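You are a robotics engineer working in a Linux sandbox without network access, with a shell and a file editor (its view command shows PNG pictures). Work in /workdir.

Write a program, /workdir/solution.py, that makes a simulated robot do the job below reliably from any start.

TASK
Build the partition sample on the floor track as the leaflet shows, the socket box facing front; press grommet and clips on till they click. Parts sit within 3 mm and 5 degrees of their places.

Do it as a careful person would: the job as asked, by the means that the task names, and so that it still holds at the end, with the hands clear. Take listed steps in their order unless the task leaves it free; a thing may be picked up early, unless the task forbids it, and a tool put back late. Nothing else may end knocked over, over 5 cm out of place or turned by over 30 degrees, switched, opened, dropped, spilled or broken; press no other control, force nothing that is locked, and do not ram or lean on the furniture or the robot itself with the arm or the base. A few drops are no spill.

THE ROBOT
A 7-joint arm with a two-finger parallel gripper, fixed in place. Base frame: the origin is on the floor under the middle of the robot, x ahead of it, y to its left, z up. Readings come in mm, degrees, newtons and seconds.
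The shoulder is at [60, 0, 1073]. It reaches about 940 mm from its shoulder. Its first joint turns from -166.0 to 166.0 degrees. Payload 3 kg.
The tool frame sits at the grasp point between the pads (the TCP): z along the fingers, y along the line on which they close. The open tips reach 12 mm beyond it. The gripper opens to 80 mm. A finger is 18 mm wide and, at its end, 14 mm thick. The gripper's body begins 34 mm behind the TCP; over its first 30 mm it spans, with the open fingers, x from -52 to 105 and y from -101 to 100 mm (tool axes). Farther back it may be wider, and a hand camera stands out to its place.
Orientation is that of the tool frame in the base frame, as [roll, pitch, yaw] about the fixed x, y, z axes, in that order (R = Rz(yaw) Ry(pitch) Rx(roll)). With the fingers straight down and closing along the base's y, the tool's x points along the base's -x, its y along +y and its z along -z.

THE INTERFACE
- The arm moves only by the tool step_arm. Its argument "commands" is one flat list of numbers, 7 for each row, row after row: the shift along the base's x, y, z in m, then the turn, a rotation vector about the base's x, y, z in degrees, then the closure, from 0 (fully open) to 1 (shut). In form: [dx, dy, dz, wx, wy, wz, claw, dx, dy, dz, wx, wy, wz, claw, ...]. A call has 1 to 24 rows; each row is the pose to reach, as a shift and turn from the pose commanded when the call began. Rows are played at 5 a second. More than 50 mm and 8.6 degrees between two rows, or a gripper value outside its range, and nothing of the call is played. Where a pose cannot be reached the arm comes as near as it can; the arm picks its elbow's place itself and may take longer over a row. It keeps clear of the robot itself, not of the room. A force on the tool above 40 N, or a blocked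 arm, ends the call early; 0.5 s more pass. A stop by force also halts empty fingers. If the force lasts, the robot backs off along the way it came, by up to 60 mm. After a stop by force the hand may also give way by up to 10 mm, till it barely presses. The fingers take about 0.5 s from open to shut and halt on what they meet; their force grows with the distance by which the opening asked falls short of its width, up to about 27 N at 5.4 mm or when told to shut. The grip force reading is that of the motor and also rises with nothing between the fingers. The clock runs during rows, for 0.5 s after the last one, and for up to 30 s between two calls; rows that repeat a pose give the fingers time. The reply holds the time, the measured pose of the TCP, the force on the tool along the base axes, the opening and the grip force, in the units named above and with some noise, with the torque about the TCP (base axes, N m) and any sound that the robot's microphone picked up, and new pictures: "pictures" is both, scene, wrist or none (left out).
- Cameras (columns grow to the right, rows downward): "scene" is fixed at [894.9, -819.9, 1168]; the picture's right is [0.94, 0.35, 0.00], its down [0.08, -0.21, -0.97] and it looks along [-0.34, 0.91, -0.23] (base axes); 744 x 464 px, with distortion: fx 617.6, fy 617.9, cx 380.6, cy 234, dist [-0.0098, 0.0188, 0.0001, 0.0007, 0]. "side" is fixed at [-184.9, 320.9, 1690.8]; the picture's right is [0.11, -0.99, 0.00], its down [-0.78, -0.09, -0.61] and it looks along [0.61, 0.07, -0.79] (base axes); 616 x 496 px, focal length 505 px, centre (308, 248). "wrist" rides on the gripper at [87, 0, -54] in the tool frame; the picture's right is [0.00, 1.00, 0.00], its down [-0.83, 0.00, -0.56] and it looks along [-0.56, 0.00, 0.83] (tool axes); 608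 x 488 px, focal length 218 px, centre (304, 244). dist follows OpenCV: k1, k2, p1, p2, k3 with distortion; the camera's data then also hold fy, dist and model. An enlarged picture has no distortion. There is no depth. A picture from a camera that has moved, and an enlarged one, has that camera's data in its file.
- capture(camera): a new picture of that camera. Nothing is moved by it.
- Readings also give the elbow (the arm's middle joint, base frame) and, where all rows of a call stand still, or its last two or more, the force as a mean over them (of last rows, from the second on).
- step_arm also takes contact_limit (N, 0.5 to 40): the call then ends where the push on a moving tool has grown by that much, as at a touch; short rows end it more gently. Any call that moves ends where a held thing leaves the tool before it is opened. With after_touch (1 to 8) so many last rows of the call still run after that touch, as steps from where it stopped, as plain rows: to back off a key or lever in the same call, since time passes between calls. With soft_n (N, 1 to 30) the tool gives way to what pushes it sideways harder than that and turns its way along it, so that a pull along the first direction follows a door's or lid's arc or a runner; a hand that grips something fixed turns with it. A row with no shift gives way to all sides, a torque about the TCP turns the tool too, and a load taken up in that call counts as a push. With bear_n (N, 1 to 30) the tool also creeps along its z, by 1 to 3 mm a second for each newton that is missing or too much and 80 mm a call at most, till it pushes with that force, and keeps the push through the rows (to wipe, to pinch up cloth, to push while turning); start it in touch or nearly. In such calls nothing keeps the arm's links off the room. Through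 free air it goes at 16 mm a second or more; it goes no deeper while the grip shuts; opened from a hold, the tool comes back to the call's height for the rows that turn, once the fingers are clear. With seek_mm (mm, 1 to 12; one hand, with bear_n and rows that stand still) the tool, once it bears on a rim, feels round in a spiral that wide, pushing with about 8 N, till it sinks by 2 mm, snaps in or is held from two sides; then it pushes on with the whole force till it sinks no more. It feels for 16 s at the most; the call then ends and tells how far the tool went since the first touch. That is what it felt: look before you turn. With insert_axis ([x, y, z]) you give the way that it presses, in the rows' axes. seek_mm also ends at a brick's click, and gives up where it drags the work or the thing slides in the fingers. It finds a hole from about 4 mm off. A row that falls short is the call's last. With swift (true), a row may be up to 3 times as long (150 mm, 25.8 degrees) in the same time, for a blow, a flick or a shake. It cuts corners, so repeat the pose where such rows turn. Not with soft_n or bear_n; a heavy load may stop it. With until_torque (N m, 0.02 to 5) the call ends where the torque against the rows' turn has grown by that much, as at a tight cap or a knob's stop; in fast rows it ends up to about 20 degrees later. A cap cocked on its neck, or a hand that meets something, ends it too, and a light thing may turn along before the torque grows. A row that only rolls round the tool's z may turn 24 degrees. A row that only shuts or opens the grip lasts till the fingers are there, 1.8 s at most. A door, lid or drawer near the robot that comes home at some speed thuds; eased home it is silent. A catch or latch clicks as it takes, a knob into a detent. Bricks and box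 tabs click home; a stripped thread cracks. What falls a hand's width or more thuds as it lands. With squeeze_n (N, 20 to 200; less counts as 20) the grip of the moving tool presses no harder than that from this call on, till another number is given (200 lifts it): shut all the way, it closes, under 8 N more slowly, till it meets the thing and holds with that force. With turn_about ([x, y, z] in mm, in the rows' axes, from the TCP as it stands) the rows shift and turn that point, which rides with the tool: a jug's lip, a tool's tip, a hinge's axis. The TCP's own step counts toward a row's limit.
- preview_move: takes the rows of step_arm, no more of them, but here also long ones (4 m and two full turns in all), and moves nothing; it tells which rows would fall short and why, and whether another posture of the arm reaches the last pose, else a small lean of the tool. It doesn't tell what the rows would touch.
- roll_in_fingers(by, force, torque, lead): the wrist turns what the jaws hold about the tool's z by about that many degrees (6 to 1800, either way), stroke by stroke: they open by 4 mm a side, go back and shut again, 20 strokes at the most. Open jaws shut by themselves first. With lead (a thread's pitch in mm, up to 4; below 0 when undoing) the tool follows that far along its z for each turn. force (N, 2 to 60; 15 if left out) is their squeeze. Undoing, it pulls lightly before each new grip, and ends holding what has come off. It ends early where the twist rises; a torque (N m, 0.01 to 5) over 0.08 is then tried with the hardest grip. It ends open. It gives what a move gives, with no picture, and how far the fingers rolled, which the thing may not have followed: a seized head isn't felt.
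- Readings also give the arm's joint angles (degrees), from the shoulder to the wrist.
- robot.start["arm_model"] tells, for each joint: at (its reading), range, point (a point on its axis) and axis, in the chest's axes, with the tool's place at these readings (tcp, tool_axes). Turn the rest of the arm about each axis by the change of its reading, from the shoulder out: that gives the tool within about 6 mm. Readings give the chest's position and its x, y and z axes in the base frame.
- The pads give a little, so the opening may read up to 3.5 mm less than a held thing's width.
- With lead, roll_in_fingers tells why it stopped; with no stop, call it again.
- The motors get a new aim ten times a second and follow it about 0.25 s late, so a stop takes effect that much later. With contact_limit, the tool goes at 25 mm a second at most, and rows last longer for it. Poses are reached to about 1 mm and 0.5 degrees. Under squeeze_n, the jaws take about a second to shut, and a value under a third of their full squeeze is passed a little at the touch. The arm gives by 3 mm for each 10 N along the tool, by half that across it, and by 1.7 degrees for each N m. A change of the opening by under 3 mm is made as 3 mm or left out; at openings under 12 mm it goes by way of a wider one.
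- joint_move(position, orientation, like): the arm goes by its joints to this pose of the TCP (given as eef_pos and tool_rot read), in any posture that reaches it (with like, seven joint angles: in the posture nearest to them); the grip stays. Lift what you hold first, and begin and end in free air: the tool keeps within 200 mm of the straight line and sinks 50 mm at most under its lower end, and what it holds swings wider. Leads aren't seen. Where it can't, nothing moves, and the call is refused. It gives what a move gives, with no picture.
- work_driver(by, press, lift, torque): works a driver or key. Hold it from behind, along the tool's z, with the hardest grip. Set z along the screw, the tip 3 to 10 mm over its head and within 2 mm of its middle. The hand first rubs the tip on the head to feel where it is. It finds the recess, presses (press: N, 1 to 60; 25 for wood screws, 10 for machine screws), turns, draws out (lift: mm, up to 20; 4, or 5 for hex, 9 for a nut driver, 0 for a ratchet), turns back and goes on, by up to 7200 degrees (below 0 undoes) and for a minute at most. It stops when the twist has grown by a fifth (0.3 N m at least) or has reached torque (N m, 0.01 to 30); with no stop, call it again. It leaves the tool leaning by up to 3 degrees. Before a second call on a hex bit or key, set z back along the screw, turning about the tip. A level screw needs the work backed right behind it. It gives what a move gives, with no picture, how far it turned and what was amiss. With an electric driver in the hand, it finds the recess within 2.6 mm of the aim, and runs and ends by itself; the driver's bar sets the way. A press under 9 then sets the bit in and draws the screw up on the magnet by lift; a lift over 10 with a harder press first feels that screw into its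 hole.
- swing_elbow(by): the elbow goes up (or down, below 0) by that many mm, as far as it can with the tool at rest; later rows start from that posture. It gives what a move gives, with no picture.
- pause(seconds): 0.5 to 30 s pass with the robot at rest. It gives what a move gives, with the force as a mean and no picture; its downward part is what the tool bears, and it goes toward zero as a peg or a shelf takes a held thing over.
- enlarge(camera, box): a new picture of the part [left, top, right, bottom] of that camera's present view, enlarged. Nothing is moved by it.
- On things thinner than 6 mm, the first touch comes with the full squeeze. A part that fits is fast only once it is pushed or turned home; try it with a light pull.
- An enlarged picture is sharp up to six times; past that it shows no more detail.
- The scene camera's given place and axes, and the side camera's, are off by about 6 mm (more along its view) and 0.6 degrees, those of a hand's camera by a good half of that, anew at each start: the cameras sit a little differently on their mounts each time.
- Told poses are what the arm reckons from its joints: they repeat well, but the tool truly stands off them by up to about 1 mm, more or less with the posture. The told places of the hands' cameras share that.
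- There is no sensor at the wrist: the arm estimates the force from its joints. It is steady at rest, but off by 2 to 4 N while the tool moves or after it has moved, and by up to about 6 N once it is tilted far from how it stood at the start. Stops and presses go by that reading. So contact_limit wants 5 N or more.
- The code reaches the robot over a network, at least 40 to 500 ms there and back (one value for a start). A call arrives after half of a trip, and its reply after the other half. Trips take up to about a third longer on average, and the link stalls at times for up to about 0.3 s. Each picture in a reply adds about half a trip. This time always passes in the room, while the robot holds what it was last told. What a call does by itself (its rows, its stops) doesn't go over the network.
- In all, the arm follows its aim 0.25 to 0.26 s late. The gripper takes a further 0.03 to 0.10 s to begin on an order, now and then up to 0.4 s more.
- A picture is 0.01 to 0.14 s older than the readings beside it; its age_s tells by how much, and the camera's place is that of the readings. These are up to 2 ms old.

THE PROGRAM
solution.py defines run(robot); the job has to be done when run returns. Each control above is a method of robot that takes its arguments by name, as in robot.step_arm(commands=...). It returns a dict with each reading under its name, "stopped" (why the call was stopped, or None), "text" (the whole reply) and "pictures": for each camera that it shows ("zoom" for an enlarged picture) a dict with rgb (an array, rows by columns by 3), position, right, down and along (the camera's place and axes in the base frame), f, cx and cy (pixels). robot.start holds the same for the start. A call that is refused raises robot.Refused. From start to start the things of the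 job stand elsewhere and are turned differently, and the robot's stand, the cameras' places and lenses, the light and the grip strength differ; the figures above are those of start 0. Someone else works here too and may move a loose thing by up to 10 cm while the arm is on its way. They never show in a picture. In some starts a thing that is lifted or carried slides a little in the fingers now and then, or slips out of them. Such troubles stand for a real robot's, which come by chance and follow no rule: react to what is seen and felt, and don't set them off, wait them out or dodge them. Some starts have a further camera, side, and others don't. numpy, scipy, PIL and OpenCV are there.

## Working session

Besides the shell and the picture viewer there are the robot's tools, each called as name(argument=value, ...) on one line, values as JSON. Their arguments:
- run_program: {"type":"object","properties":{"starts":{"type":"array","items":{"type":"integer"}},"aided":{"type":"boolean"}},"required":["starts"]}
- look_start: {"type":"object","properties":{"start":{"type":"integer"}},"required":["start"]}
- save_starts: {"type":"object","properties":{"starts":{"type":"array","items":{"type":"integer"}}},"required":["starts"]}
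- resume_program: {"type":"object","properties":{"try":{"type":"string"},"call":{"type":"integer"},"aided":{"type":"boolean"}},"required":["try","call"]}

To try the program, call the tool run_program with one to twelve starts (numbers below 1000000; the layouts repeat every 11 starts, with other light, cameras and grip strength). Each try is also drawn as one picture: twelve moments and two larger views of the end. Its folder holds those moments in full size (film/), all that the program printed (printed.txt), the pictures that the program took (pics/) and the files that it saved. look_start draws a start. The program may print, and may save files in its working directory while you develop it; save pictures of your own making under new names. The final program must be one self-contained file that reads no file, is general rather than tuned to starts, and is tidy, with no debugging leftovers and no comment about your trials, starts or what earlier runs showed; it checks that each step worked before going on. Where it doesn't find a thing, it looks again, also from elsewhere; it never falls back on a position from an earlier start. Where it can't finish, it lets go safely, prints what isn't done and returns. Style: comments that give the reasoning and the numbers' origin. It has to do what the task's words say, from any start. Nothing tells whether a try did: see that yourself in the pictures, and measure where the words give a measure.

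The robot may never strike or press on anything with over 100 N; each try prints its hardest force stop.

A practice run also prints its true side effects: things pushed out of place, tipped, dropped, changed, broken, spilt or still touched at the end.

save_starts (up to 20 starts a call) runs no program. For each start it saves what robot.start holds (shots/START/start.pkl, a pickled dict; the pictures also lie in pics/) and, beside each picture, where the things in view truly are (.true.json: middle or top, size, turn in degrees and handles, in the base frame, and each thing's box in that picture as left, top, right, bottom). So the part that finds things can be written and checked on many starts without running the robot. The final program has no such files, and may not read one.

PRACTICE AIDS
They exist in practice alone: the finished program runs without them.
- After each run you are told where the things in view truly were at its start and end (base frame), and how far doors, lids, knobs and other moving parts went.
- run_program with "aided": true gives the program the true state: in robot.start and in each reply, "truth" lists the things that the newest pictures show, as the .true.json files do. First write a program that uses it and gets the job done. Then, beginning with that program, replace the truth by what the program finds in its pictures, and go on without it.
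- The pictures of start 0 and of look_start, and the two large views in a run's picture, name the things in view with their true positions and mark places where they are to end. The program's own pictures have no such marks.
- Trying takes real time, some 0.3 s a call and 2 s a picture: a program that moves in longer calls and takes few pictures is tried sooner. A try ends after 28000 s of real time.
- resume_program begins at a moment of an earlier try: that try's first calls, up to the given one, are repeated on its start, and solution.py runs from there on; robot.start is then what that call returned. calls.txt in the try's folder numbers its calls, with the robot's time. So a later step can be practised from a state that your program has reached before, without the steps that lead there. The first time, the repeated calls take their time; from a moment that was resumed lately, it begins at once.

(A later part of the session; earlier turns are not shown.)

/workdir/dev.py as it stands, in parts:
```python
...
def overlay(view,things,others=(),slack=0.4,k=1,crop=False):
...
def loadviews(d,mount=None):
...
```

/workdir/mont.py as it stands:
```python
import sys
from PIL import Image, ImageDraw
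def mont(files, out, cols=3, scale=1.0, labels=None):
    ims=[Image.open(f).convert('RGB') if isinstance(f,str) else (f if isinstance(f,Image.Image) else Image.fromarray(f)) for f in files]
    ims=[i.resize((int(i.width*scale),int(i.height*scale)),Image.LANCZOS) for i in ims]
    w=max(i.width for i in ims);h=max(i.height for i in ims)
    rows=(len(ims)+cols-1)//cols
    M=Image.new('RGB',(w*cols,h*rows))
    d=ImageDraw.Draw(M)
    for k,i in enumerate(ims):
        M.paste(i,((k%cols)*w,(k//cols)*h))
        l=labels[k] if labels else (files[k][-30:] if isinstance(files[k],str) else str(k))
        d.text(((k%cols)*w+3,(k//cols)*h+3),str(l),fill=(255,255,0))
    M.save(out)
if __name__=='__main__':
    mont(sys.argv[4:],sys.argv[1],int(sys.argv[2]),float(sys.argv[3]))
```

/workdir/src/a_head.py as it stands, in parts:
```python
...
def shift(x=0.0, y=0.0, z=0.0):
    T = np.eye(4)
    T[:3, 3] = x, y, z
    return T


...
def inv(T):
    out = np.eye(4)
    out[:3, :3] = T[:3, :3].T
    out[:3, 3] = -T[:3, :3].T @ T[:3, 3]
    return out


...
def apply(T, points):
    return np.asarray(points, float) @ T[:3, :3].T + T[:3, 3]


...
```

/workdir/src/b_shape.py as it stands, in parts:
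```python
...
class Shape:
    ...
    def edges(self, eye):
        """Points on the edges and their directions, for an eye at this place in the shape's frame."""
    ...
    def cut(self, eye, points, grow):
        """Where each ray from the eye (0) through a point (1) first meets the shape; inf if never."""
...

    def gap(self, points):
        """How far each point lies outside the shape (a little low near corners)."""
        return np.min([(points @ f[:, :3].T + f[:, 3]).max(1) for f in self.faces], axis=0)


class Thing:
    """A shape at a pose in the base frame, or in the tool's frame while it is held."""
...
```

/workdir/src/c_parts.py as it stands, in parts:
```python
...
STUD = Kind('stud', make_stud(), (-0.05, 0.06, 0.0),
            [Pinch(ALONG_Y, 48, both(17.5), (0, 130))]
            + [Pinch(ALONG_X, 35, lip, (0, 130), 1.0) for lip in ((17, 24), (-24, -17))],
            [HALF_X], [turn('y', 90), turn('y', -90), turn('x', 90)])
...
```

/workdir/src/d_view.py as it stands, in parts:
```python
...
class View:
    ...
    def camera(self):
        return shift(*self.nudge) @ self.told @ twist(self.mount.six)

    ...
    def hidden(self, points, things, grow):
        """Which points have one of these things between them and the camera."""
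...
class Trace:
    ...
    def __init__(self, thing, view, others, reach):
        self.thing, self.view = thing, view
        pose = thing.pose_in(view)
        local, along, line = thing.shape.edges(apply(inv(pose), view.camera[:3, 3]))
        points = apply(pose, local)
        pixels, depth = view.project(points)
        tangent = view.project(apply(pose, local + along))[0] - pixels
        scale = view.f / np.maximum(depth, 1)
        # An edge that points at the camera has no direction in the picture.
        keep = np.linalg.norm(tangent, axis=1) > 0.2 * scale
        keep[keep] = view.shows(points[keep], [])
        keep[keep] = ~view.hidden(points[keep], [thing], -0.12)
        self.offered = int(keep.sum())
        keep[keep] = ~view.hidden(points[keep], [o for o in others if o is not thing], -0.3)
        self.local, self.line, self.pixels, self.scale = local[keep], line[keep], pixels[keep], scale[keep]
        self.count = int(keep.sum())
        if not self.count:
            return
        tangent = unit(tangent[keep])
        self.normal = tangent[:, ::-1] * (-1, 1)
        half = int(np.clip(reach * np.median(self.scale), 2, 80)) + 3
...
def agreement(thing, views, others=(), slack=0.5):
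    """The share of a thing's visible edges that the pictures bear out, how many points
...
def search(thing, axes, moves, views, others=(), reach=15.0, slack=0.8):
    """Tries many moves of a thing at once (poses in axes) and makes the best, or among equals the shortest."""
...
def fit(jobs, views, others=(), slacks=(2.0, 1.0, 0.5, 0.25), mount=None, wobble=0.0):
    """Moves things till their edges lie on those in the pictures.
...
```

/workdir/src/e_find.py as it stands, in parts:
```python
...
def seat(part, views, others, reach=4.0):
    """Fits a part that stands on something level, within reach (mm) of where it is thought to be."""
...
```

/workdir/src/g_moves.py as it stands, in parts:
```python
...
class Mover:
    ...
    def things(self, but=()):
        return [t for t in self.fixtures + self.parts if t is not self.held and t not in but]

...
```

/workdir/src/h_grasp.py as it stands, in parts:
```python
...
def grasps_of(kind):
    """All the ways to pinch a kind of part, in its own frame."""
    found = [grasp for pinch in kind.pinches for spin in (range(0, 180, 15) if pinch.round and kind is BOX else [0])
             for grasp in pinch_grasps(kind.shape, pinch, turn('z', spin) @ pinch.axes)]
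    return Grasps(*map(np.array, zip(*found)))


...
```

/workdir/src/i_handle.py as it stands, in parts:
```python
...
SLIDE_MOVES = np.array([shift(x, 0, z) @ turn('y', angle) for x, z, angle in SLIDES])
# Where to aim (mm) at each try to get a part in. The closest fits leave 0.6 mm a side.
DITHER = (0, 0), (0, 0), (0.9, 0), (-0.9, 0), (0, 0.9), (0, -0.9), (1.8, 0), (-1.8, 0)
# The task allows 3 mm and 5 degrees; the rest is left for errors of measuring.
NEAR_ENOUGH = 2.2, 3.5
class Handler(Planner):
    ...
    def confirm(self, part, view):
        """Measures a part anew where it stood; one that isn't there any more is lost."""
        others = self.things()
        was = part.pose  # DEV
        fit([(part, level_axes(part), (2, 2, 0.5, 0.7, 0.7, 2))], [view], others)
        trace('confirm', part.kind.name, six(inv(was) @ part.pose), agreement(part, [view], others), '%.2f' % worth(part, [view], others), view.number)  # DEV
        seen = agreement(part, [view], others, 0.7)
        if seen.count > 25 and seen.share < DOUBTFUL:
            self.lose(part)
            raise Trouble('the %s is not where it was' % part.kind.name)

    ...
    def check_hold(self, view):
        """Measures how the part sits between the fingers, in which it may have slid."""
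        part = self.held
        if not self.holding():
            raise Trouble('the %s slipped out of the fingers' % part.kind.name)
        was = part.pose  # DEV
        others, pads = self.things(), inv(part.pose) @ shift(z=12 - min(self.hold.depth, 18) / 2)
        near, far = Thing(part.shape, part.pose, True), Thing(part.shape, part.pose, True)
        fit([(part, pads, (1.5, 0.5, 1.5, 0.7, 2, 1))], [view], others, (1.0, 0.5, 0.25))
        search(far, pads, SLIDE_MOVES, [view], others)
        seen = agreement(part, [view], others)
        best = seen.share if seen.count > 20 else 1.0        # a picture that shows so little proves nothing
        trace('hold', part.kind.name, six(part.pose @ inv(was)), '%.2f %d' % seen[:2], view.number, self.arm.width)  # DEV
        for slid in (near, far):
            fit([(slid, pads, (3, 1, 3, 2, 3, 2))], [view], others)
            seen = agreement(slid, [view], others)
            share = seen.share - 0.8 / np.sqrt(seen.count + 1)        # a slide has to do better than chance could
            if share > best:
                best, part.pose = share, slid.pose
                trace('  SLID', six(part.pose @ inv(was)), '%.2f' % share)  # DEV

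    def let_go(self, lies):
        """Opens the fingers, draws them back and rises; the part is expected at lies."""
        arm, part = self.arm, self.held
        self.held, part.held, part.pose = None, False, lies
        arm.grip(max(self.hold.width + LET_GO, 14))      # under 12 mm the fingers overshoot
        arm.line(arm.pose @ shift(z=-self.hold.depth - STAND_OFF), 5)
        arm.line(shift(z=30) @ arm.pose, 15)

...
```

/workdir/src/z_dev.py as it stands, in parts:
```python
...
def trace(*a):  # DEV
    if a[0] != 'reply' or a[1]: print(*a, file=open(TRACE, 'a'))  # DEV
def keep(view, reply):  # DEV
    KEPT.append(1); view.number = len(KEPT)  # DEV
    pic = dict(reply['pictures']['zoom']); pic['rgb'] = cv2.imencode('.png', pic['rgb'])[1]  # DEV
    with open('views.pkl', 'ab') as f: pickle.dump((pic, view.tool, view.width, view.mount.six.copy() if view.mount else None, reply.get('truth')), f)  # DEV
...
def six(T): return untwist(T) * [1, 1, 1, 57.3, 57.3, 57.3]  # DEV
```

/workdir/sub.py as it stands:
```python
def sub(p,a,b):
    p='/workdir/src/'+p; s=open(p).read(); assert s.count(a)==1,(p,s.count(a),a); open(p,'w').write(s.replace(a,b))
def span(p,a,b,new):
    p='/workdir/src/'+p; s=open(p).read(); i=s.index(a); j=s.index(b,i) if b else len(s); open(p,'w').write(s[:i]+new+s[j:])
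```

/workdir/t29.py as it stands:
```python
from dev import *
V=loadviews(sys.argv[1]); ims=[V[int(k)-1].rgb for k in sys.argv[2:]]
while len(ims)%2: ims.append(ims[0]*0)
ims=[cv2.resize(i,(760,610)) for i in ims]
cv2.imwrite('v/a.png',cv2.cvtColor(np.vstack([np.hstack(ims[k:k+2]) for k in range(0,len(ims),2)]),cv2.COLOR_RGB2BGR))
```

View /workdir/v/a.png

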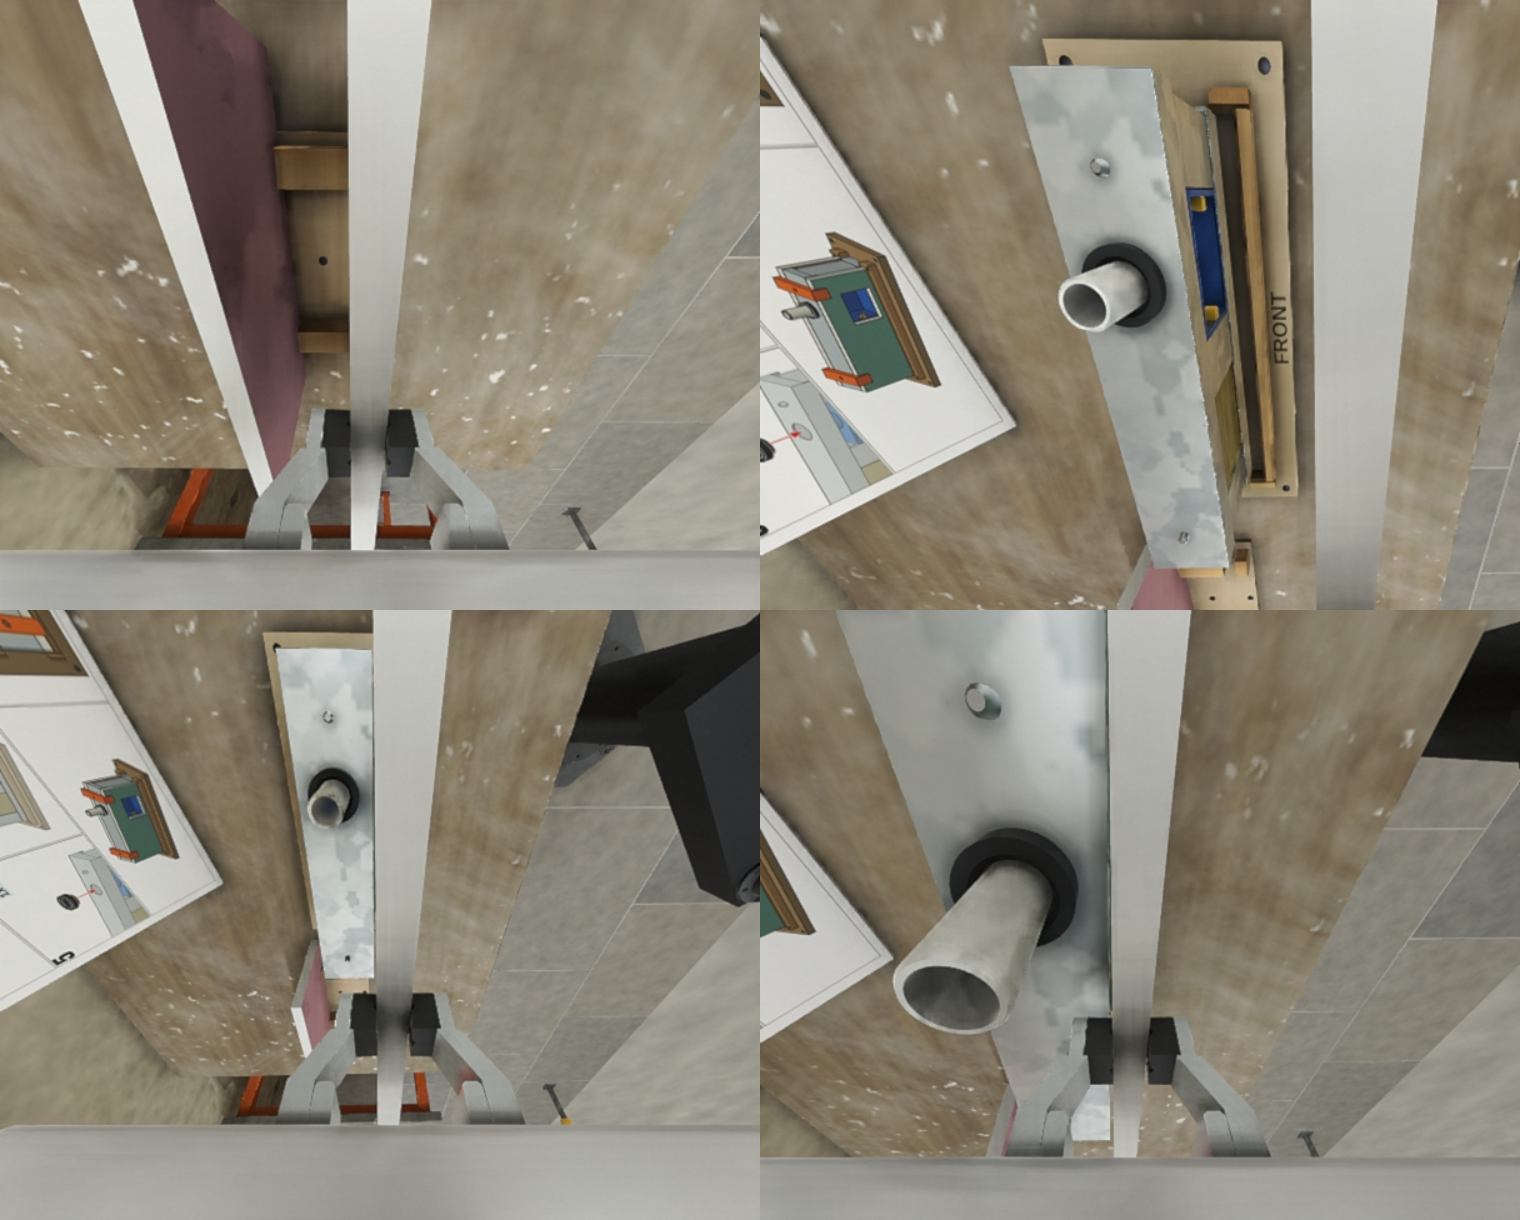

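```bash
cd /workdir; cat > solution.py <<'E'
def run(robot):
    r = robot.capture(camera='wrist')
    print(robot.start['eef_pos'], robot.start['tool_rot'])
    for cam in ('wrist', 'scene'):
        for t in robot.capture(camera=cam)['truth']:
            if t['name'].split()[0] in ('green', 'head') or 'track' in t['name']: print(t)
E
```

```text
(no output)
```

resume_program(try="017_start54", call=446, aided=true)

```text
start 54: the program ran to its end; ended at 687 s after 3 calls; force stops 0; side effects: ps front is still touched; picture: runs/018_start54/film.png
truly, at the start (base frame, mm): steel stud middle [81.0, 590.0, 805.0], turned -111.0 degrees; steel stud middle [222.0, 531.0, 805.0], turned -47.0 degrees; steel stud middle [48.0, 749.0, 805.0], turned -152.0 degrees; wool slab middle [590.0, 451.0, 793.0], turned 66.0 degrees; blue socket box middle [646.0, 365.0, 782.0], turned 10.0 degrees; head track middle [205.0, 435.0, 757.0], turned -49.0 degrees; white conduit middle [527.0, 315.0, 793.0], turned -135.0 degrees; green plasterboard middle [115.0, 787.0, 815.0], turned -45.0 degrees; pink plasterboard middle [160.0, 832.0, 815.0], turned -45.0 degrees; black grommet middle [422.0, 645.0, 748.0], turned -85.0 degrees; orange clip middle [384.0, 298.0, 751.0], turned 144.0 degrees; orange clip middle [593.0, 201.0, 751.0], turned -107.0 degrees
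truly, at the end (base frame, mm): steel stud middle [339.0, 552.0, 825.0], turned -45.0 degrees; steel stud middle [418.0, 473.0, 825.0], turned 135.0 degrees; steel stud middle [261.0, 631.0, 825.0], turned -45.0 degrees; wool slab middle [301.0, 590.0, 831.0], turned 135.0 degrees; blue socket box middle [378.0, 512.0, 820.0], turned -45.0 degrees; head track middle [339.0, 552.0, 882.0], turned -45.0 degrees; white conduit middle [379.0, 512.0, 895.0], turned 104.0 degrees; green plasterboard middle [315.0, 525.0, 969.0], turned -45.0 degrees; pink plasterboard middle [160.0, 832.0, 815.0], turned -45.0 degrees; black grommet middle [378.0, 513.0, 893.0], turned -95.0 degrees; orange clip middle [384.0, 298.0, 751.0], turned 144.0 degrees; orange clip middle [593.0, 201.0, 751.0], turned -107.0 degrees; leaflet middle [638.0, 713.0, 873.0], turned -34.0 degrees
[316.5, 526.9, 1039.1] [178.7, 0.1, -44.7]
{'name': 'head track', 'centre': [339.0, 552.0, 882.0], 'size': [262.0, 53.0, 34.0], 'yaw': -45.0, 'tilt': 0, 'foot_top_z': [865.0, 899.0]}
{'name': 'green plasterboard', 'centre': [315.0, 525.0, 969.0], 'size': [262.0, 12.0, 134.0], 'yaw': -45.0, 'tilt': 2, 'foot_top_z': [902.0, 1037.0]}
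{'name': 'head track', 'centre': [339.0, 552.0, 882.0], 'size': [262.0, 53.0, 34.0], 'yaw': -45.0, 'tilt': 0, 'foot_top_z': [865.0, 899.0]}
{'name': 'green plasterboard', 'centre': [315.0, 525.0, 969.0], 'size': [262.0, 12.0, 134.0], 'yaw': -45.0, 'tilt': 2, 'foot_top_z': [902.0, 1037.0]}
```

```bash
cd /workdir; cat > solution.py <<'E'
def run(robot):
    print(robot.start['eef_pos'], robot.start['tool_rot'])
    for t in robot.capture(camera='wrist')['truth']:
        if t['name'].split()[0] in ('steel',): print(t)
E
grep -n "enlarge" runs/017_start57/calls.txt | sed -n '34,38p' | cut -c1-200; python3 t29.py 017_start57 33 34 36 37
```

```text
150:150 357.9 s enlarge
155:155 372.8 s enlarge
160:160 380.7 s enlarge
167:167 389.8 s enlarge
171:171 394.4 s enlarge
```

View /workdir/v/a.png

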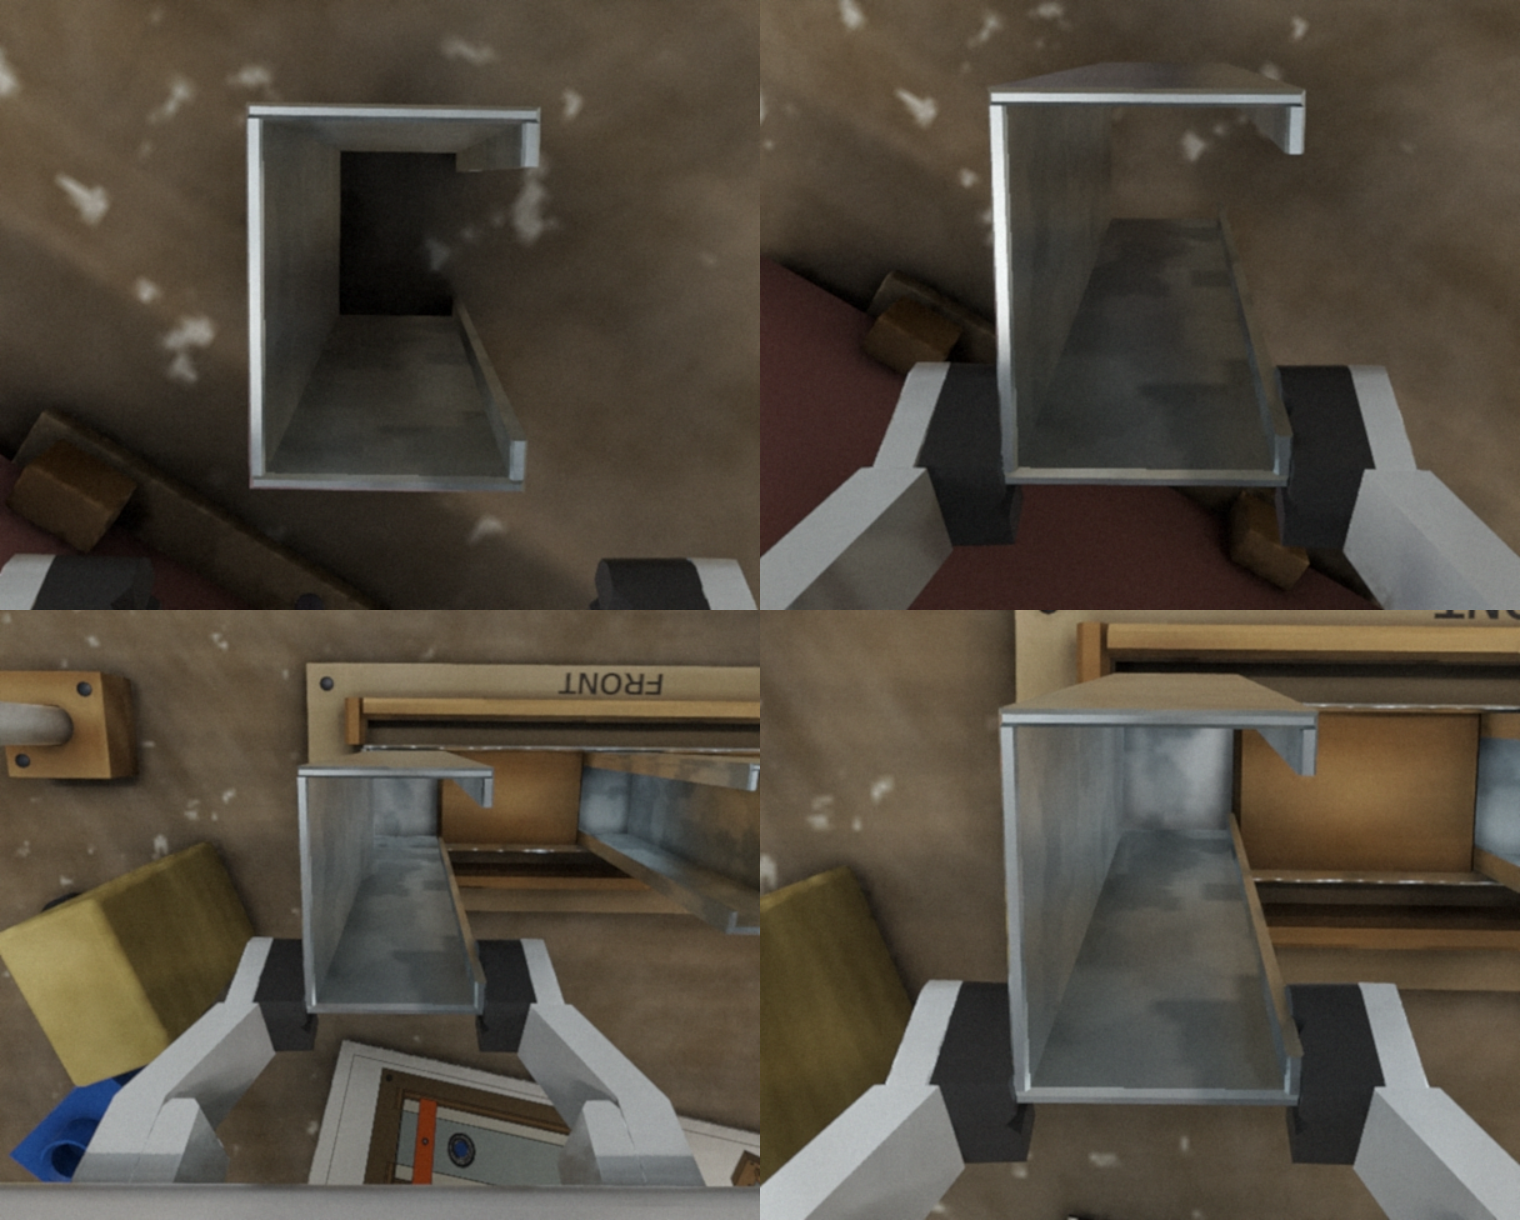

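resume_program(try="017_start57", call=171, aided=true)

```text
start 57: the program ran to its end; ended at 395 s after 1 calls; force stops 0; side effects: ps stud2 is still touched; picture: runs/019_start57/film.png
truly, at the start (base frame, mm): steel stud middle [696.0, -361.0, 805.0], turned -143.0 degrees; steel stud middle [659.0, -46.0, 805.0], turned -177.0 degrees; steel stud middle [938.0, -216.0, 805.0], turned -103.0 degrees; wool slab middle [436.0, -560.0, 793.0], turned 157.0 degrees; blue socket box middle [484.0, -656.0, 782.0], turned 90.0 degrees; head track middle [468.0, -193.0, 757.0], turned 29.0 degrees; white conduit middle [315.0, -527.0, 793.0], turned 135.0 degrees; green plasterboard middle [787.0, -115.0, 815.0], turned -135.0 degrees; pink plasterboard middle [832.0, -161.0, 815.0], turned -135.0 degrees; orange clip middle [215.0, -467.0, 751.0], turned 138.0 degrees; orange clip middle [255.0, -623.0, 751.0], turned -85.0 degrees
truly, at the end (base frame, mm): steel stud middle [551.0, -339.0, 825.0], turned -135.0 degrees; steel stud middle [631.0, -261.0, 825.0], turned -135.0 degrees; steel stud middle [470.0, -414.0, 868.0], turned 45.0 degrees; wool slab middle [436.0, -560.0, 793.0], turned 157.0 degrees; blue socket box middle [484.0, -656.0, 782.0], turned 90.0 degrees; head track middle [468.0, -193.0, 757.0], turned 29.0 degrees; white conduit middle [315.0, -527.0, 793.0], turned 135.0 degrees; green plasterboard middle [787.0, -115.0, 815.0], turned -135.0 degrees; pink plasterboard middle [832.0, -161.0, 815.0], turned -135.0 degrees; black grommet middle [388.0, -620.0, 748.0], turned 155.0 degrees; orange clip middle [215.0, -467.0, 751.0], turned 138.0 degrees; orange clip middle [255.0, -623.0, 751.0],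 turned -85.0 degrees; leaflet middle [792.0, -535.0, 873.0], turned -148.0 degrees
[491.7, -434.1, 924.7] [-178.5, -27.8, 134.6]
{'name': 'steel stud', 'centre': [551.0, -339.0, 825.0], 'size': [35.0, 48.0, 130.0], 'yaw': -135.0, 'tilt': 0, 'foot_top_z': [760.0, 890.0]}
{'name': 'steel stud', 'centre': [631.0, -261.0, 825.0], 'size': [35.0, 48.0, 130.0], 'yaw': -135.0, 'tilt': 0, 'foot_top_z': [760.0, 890.0]}
{'name': 'steel stud', 'centre': [470.0, -414.0, 868.0], 'size': [35.0, 48.0, 130.0], 'yaw': 45.0, 'tilt': 4, 'foot_top_z': [802.0, 935.0]}
```

```bash
cd /workdir; cat > t30.py <<'E'
from dev import *
V=loadviews('017_start57')
G=grasps_of(STUD); ii=np.flatnonzero(np.linalg.norm(G.pose[:,:3,3]-(0,-23.27,125.78),axis=1)<.05)
ims=[]
for k in (34,36,37):
    v=V[k-1]
    c=[Thing(STUD.shape,inv(G.pose[i]),True) for i in ii]
    t=max(c,key=lambda t:agreement(t,[v],[],1.5).share)
    nom=t.pose
    print(k,len(ii),agreement(t,[v]))
    a=overlay(v,[t],k=1.25)
    pads=inv(t.pose)@shift(z=4)
    fit([(t,pads,(3,.5,3,.15,3,.7))],[v],[],(3,2,1,.5,.25)); print(six(t.pose@inv(nom)),agreement(t,[v]))
    ims.append(np.hstack([a,overlay(v,[t],k=1.25)]))
cv2.imwrite('v/a.png',cv2.cvtColor(np.vstack([ims[0],ims[2]]),cv2.COLOR_RGB2BGR))
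E
python3 t30.py
```

```text
34 2 Agreement(share=0.49674120439414277, count=225, offered=225)
[ 1.3  -1.13 -0.53 -0.26  0.23 -0.1 ] Agreement(share=0.655654261772516, count=229, offered=229)
36 2 Agreement(share=0.4511583735067581, count=226, offered=226)
[ 1.13 -0.45  0.89 -0.3   0.51 -0.44] Agreement(share=0.7344758259553215, count=230, offered=230)
37 2 Agreement(share=0.48284458840158184, count=224, offered=224)
[ 2.08 -0.2  -0.86 -0.22  1.72 -0.23] Agreement(share=0.7396567793681554, count=232, offered=232)
```

View /workdir/v/a.png

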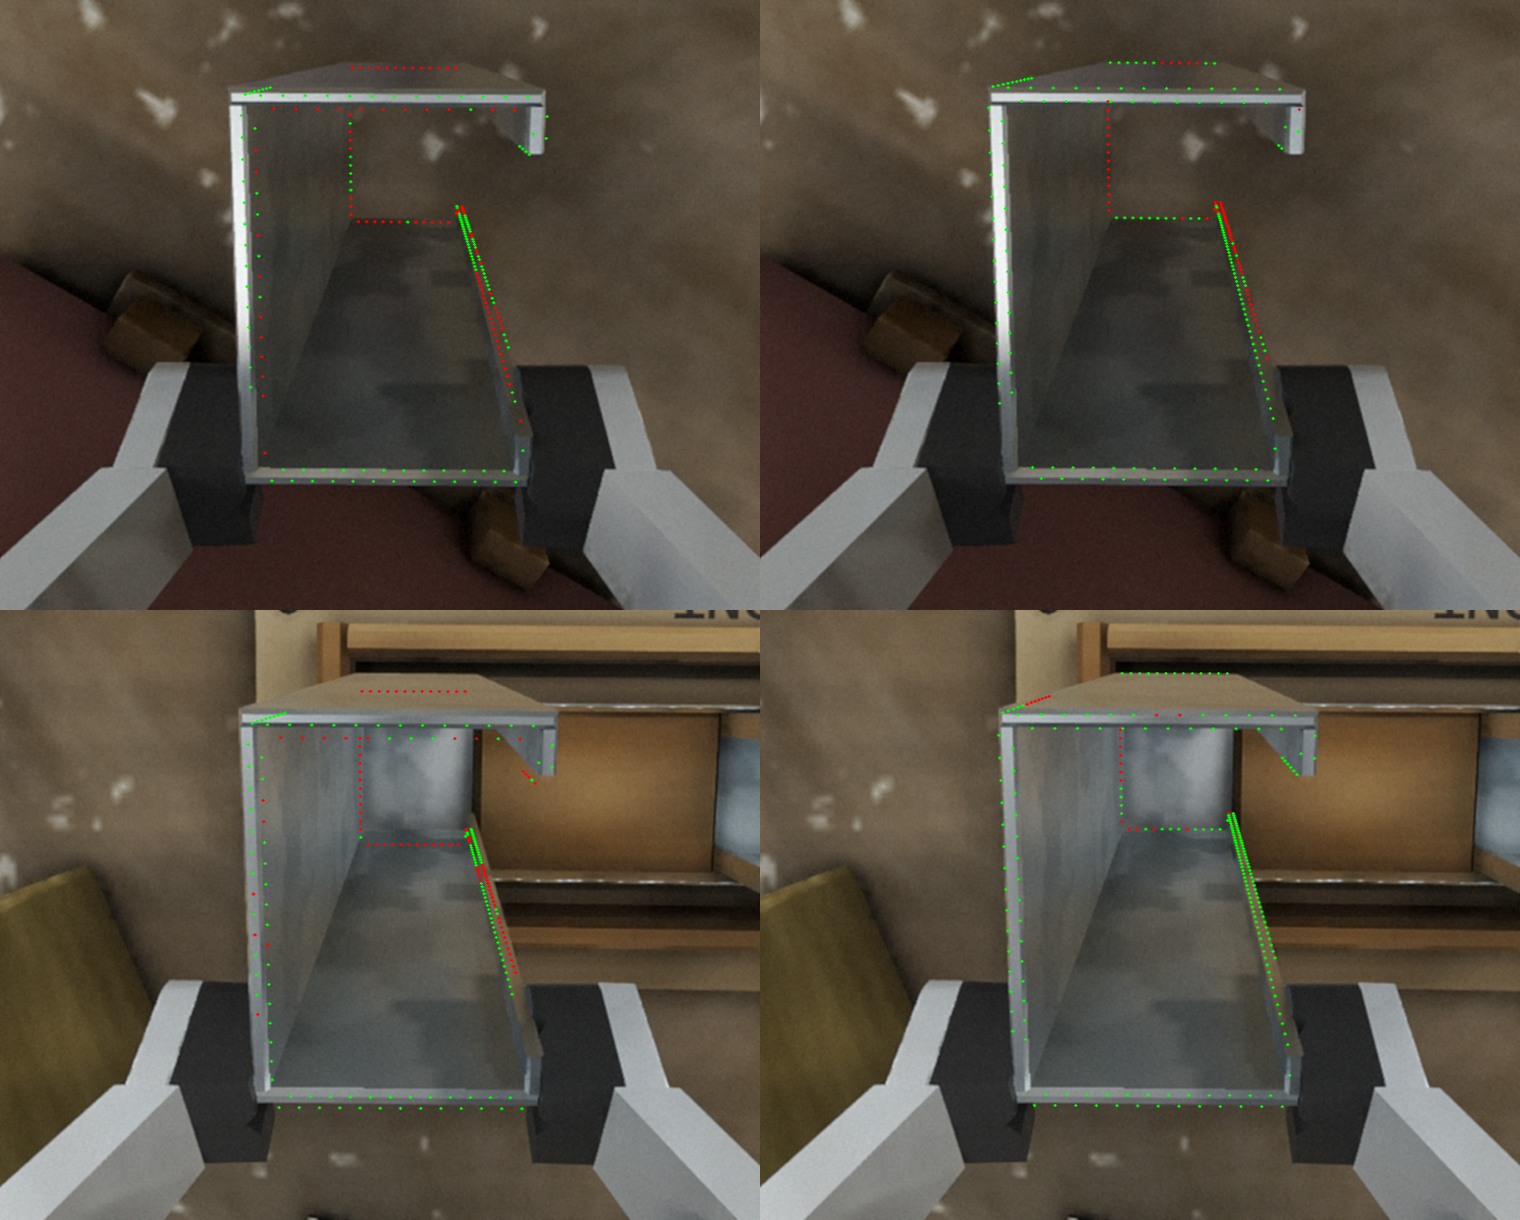

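```bash
cd /workdir; python3 - <<'E'
from sub import *
sub('d_view.py',"""        local, along, line = thing.shape.edges(apply(inv(pose), view.camera[:3, 3]))
""","""        eye = apply(inv(pose), view.camera[:3, 3])
        local, along, line = thing.shape.edges(eye)
""")
sub('d_view.py',"""        keep[keep] = ~view.hidden(points[keep], [thing], -0.12)
""","""        keep[keep] = thing.shape.faces_eye(eye, local[keep])
""")
sub('b_shape.py',"""    def gap(self, points):
""","""    def faces_eye(self, eye, points):
        \"\"\"Which of the shape's own points show. The edges of a face that is seen at under
        2 degrees (0.5 mm in 15) don't count: they run into the outline and would be matched with it.\"\"\"
        seen = self.cut(eye, points, -0.12) >= 1
        seen[seen] = (1 - self.cut(eye, points[seen], 0.5)) * np.linalg.norm(points[seen] - eye, axis=1) < 15
        return seen

    def gap(self, points):
""")
span('i_handle.py',"        was = part.pose  # DEV\n        others, pads","    def let_go","""        others, pads = self.things(), inv(part.pose) @ shift(z=12 - min(self.hold.depth, 18) / 2)
        options = [Thing(part.shape, part.pose, True) for _ in range(3)]
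        search(options[2], pads, SLIDE_MOVES, [view], others)
        # The flat pads let it neither roll nor turn much; a little is left for errors of the camera's seat.
        fit([(options[0], pads, (1.5, 0.8, 1.5, 0.1, 2, 0.7))], [view], others, (1.0, 0.5, 0.25))
        for option in options[1:]:
            fit([(option, pads, (3, 0.8, 3, 0.1, 3, 0.7))], [view], others)
        seen = [agreement(option, [view], others) for option in options]
        ways = [np.linalg.norm(apply(option.pose - part.pose, part.shape.corners), axis=1).max() for option in options]
        # A slide has to do better than chance could, and a picture that shows next to nothing proves none.
        scores = [share - 0.8 / np.sqrt(count + 1) * min(1.5, way / 6) for (share, count, _), way in zip(seen, ways)]
        best = np.argmax(scores) if seen[0].count > 20 else 0
        trace('hold', part.kind.name, six(options[best].pose @ inv(part.pose)), '%.2f %d' % seen[best][:2], view.number, self.arm.width, 'SLID' * int(ways[best] > 4), best, np.round(scores, 2))  # DEV
        part.pose = options[best].pose

""")
sub('i_handle.py',"""DITHER = (0, 0), (0, 0), (0.9, 0), (-0.9, 0), (0, 0.9), (0, -0.9), (1.8, 0), (-1.8, 0)
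""","""DITHER = (0, 0), (0, 0), (0.9, 0), (-0.9, 0), (0, 0.9), (0, -0.9), (1.9, 0), (-1.9, 0), (0, 1.9), (0, -1.9)
""")
E
python3 -c "import cv2;print(cv2.__version__)"; python3 t30.py; python3 drops.py
```

```text
4.12.0
34 2 Agreement(share=0.522941006098783, count=212, offered=212)
[ 0.36 -0.86  0.06 -0.18  0.35 -0.11] Agreement(share=0.631503754499599, count=213, offered=213)
36 2 Agreement(share=0.47915946823744765, count=212, offered=212)
[ 1.07 -0.45  0.93 -0.3   0.29 -0.57] Agreement(share=0.74650083918498, count=216, offered=216)
37 2 Agreement(share=0.5140459454183629, count=210, offered=210)
[ 2.08 -0.2  -0.86 -0.22  1.72 -0.23] Agreement(share=0.7422588799559569, count=231, offered=231)
0 0 grommet (array([ 211., -117.,  -10.]), 0, [740.0, 756.0])
1 0 conduit (array([220.,  95.,  -8.]), 90, [737.0, 763.0])
2 0 green board (array([ -83., -215.,  -13.]), 90, [740.0, 752.0])
3 0 pink board (array([ -7., 139.,   2.]), 99, [740.0, 780.0])
4 0 left clip (array([-412.,  -53.,   -8.]), 90, [740.0, 762.0])
5 2 green board (array([-464.,   21.,   69.]), 170, [740.0, 916.0])
6 2 pink board (array([-12.,  34.,  86.]), 3, [777.0, 912.0])
7 2 left clip None
8 3 right stud (array([-128.,  221.,   -1.]), 90, [740.0, 775.0])
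9 3 wool (array([ -6., 190.,  18.]), 90, [740.0, 813.0])
10 3 socket box (array([239., 208.,  24.]), 0, [740.0, 825.0])
11 3 head track (array([  -6., -115.,   -1.]), 0, [740.0, 774.0])
12 3 conduit (array([260., -22.,  27.]), 0, [740.0, 830.0])
13 5 head track (array([ -96., -201.,   -1.]), 164, [733.0, 780.0])
14 5 conduit (array([278., -27.,  53.]), 0, [766.0, 856.0])
15 5 green board (array([-264.,  -76.,   12.]), 104, [740.0, 799.0])
16 5 pink board (array([-74.,  44.,  66.]), 16, [758.0, 890.0])
17 5 left clip (array([-381., -158.,    2.]), 90, [740.0, 781.0])
18 7 right stud (array([-83., 140.,  -1.]), 90, [740.0, 775.0])
19 7 socket box (array([ 98., 108.,  31.]), 28, [740.0, 838.0])
20 7 head track (array([  10., -143.,   -1.]), 0, [740.0, 774.0])
21 7 grommet (array([298.,  37., -10.]), 0, [740.0, 756.0])
22 7 conduit (array([186., -64.,  -8.]), 90, [736.0, 764.0])
23 8 head track (array([-163., -158.,   -1.]), 164, [733.0, 780.0])
24 8 grommet (array([  4., 188., -10.]), 0, [740.0, 756.0])
25 8 conduit (array([109.,   6., 128.]), 50, [849.0, 923.0])
26 8 green board (array([-266.,  -67.,   19.]), 96, [759.0, 795.0])
27 8 pink board (array([-297.,  146.,    5.]), 105, [740.0, 786.0])
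28 8 left clip (array([-262.,  -99.,   25.]), 12, [759.0, 808.0])
29 9 green board (array([-351., -183.,  -12.]), 90, [740.0, 752.0])
30 9 pink board (array([-180.,   57.,   75.]), 4, [758.0, 908.0])
31 10 grommet (array([ 55.,   5., 139.]), 22, [882.0, 912.0])
32 10 conduit (array([198.,  -8.,  27.]), 0, [740.0, 830.0])
33 10 green board (array([-319.,    0.,   79.]), 0, [770.0, 904.0])
34 10 pink board (array([-17.,  36.,  87.]), 3, [777.0, 913.0])
35 10 left clip (array([267., 123.,  -3.]), 180, [740.0, 771.0])
```

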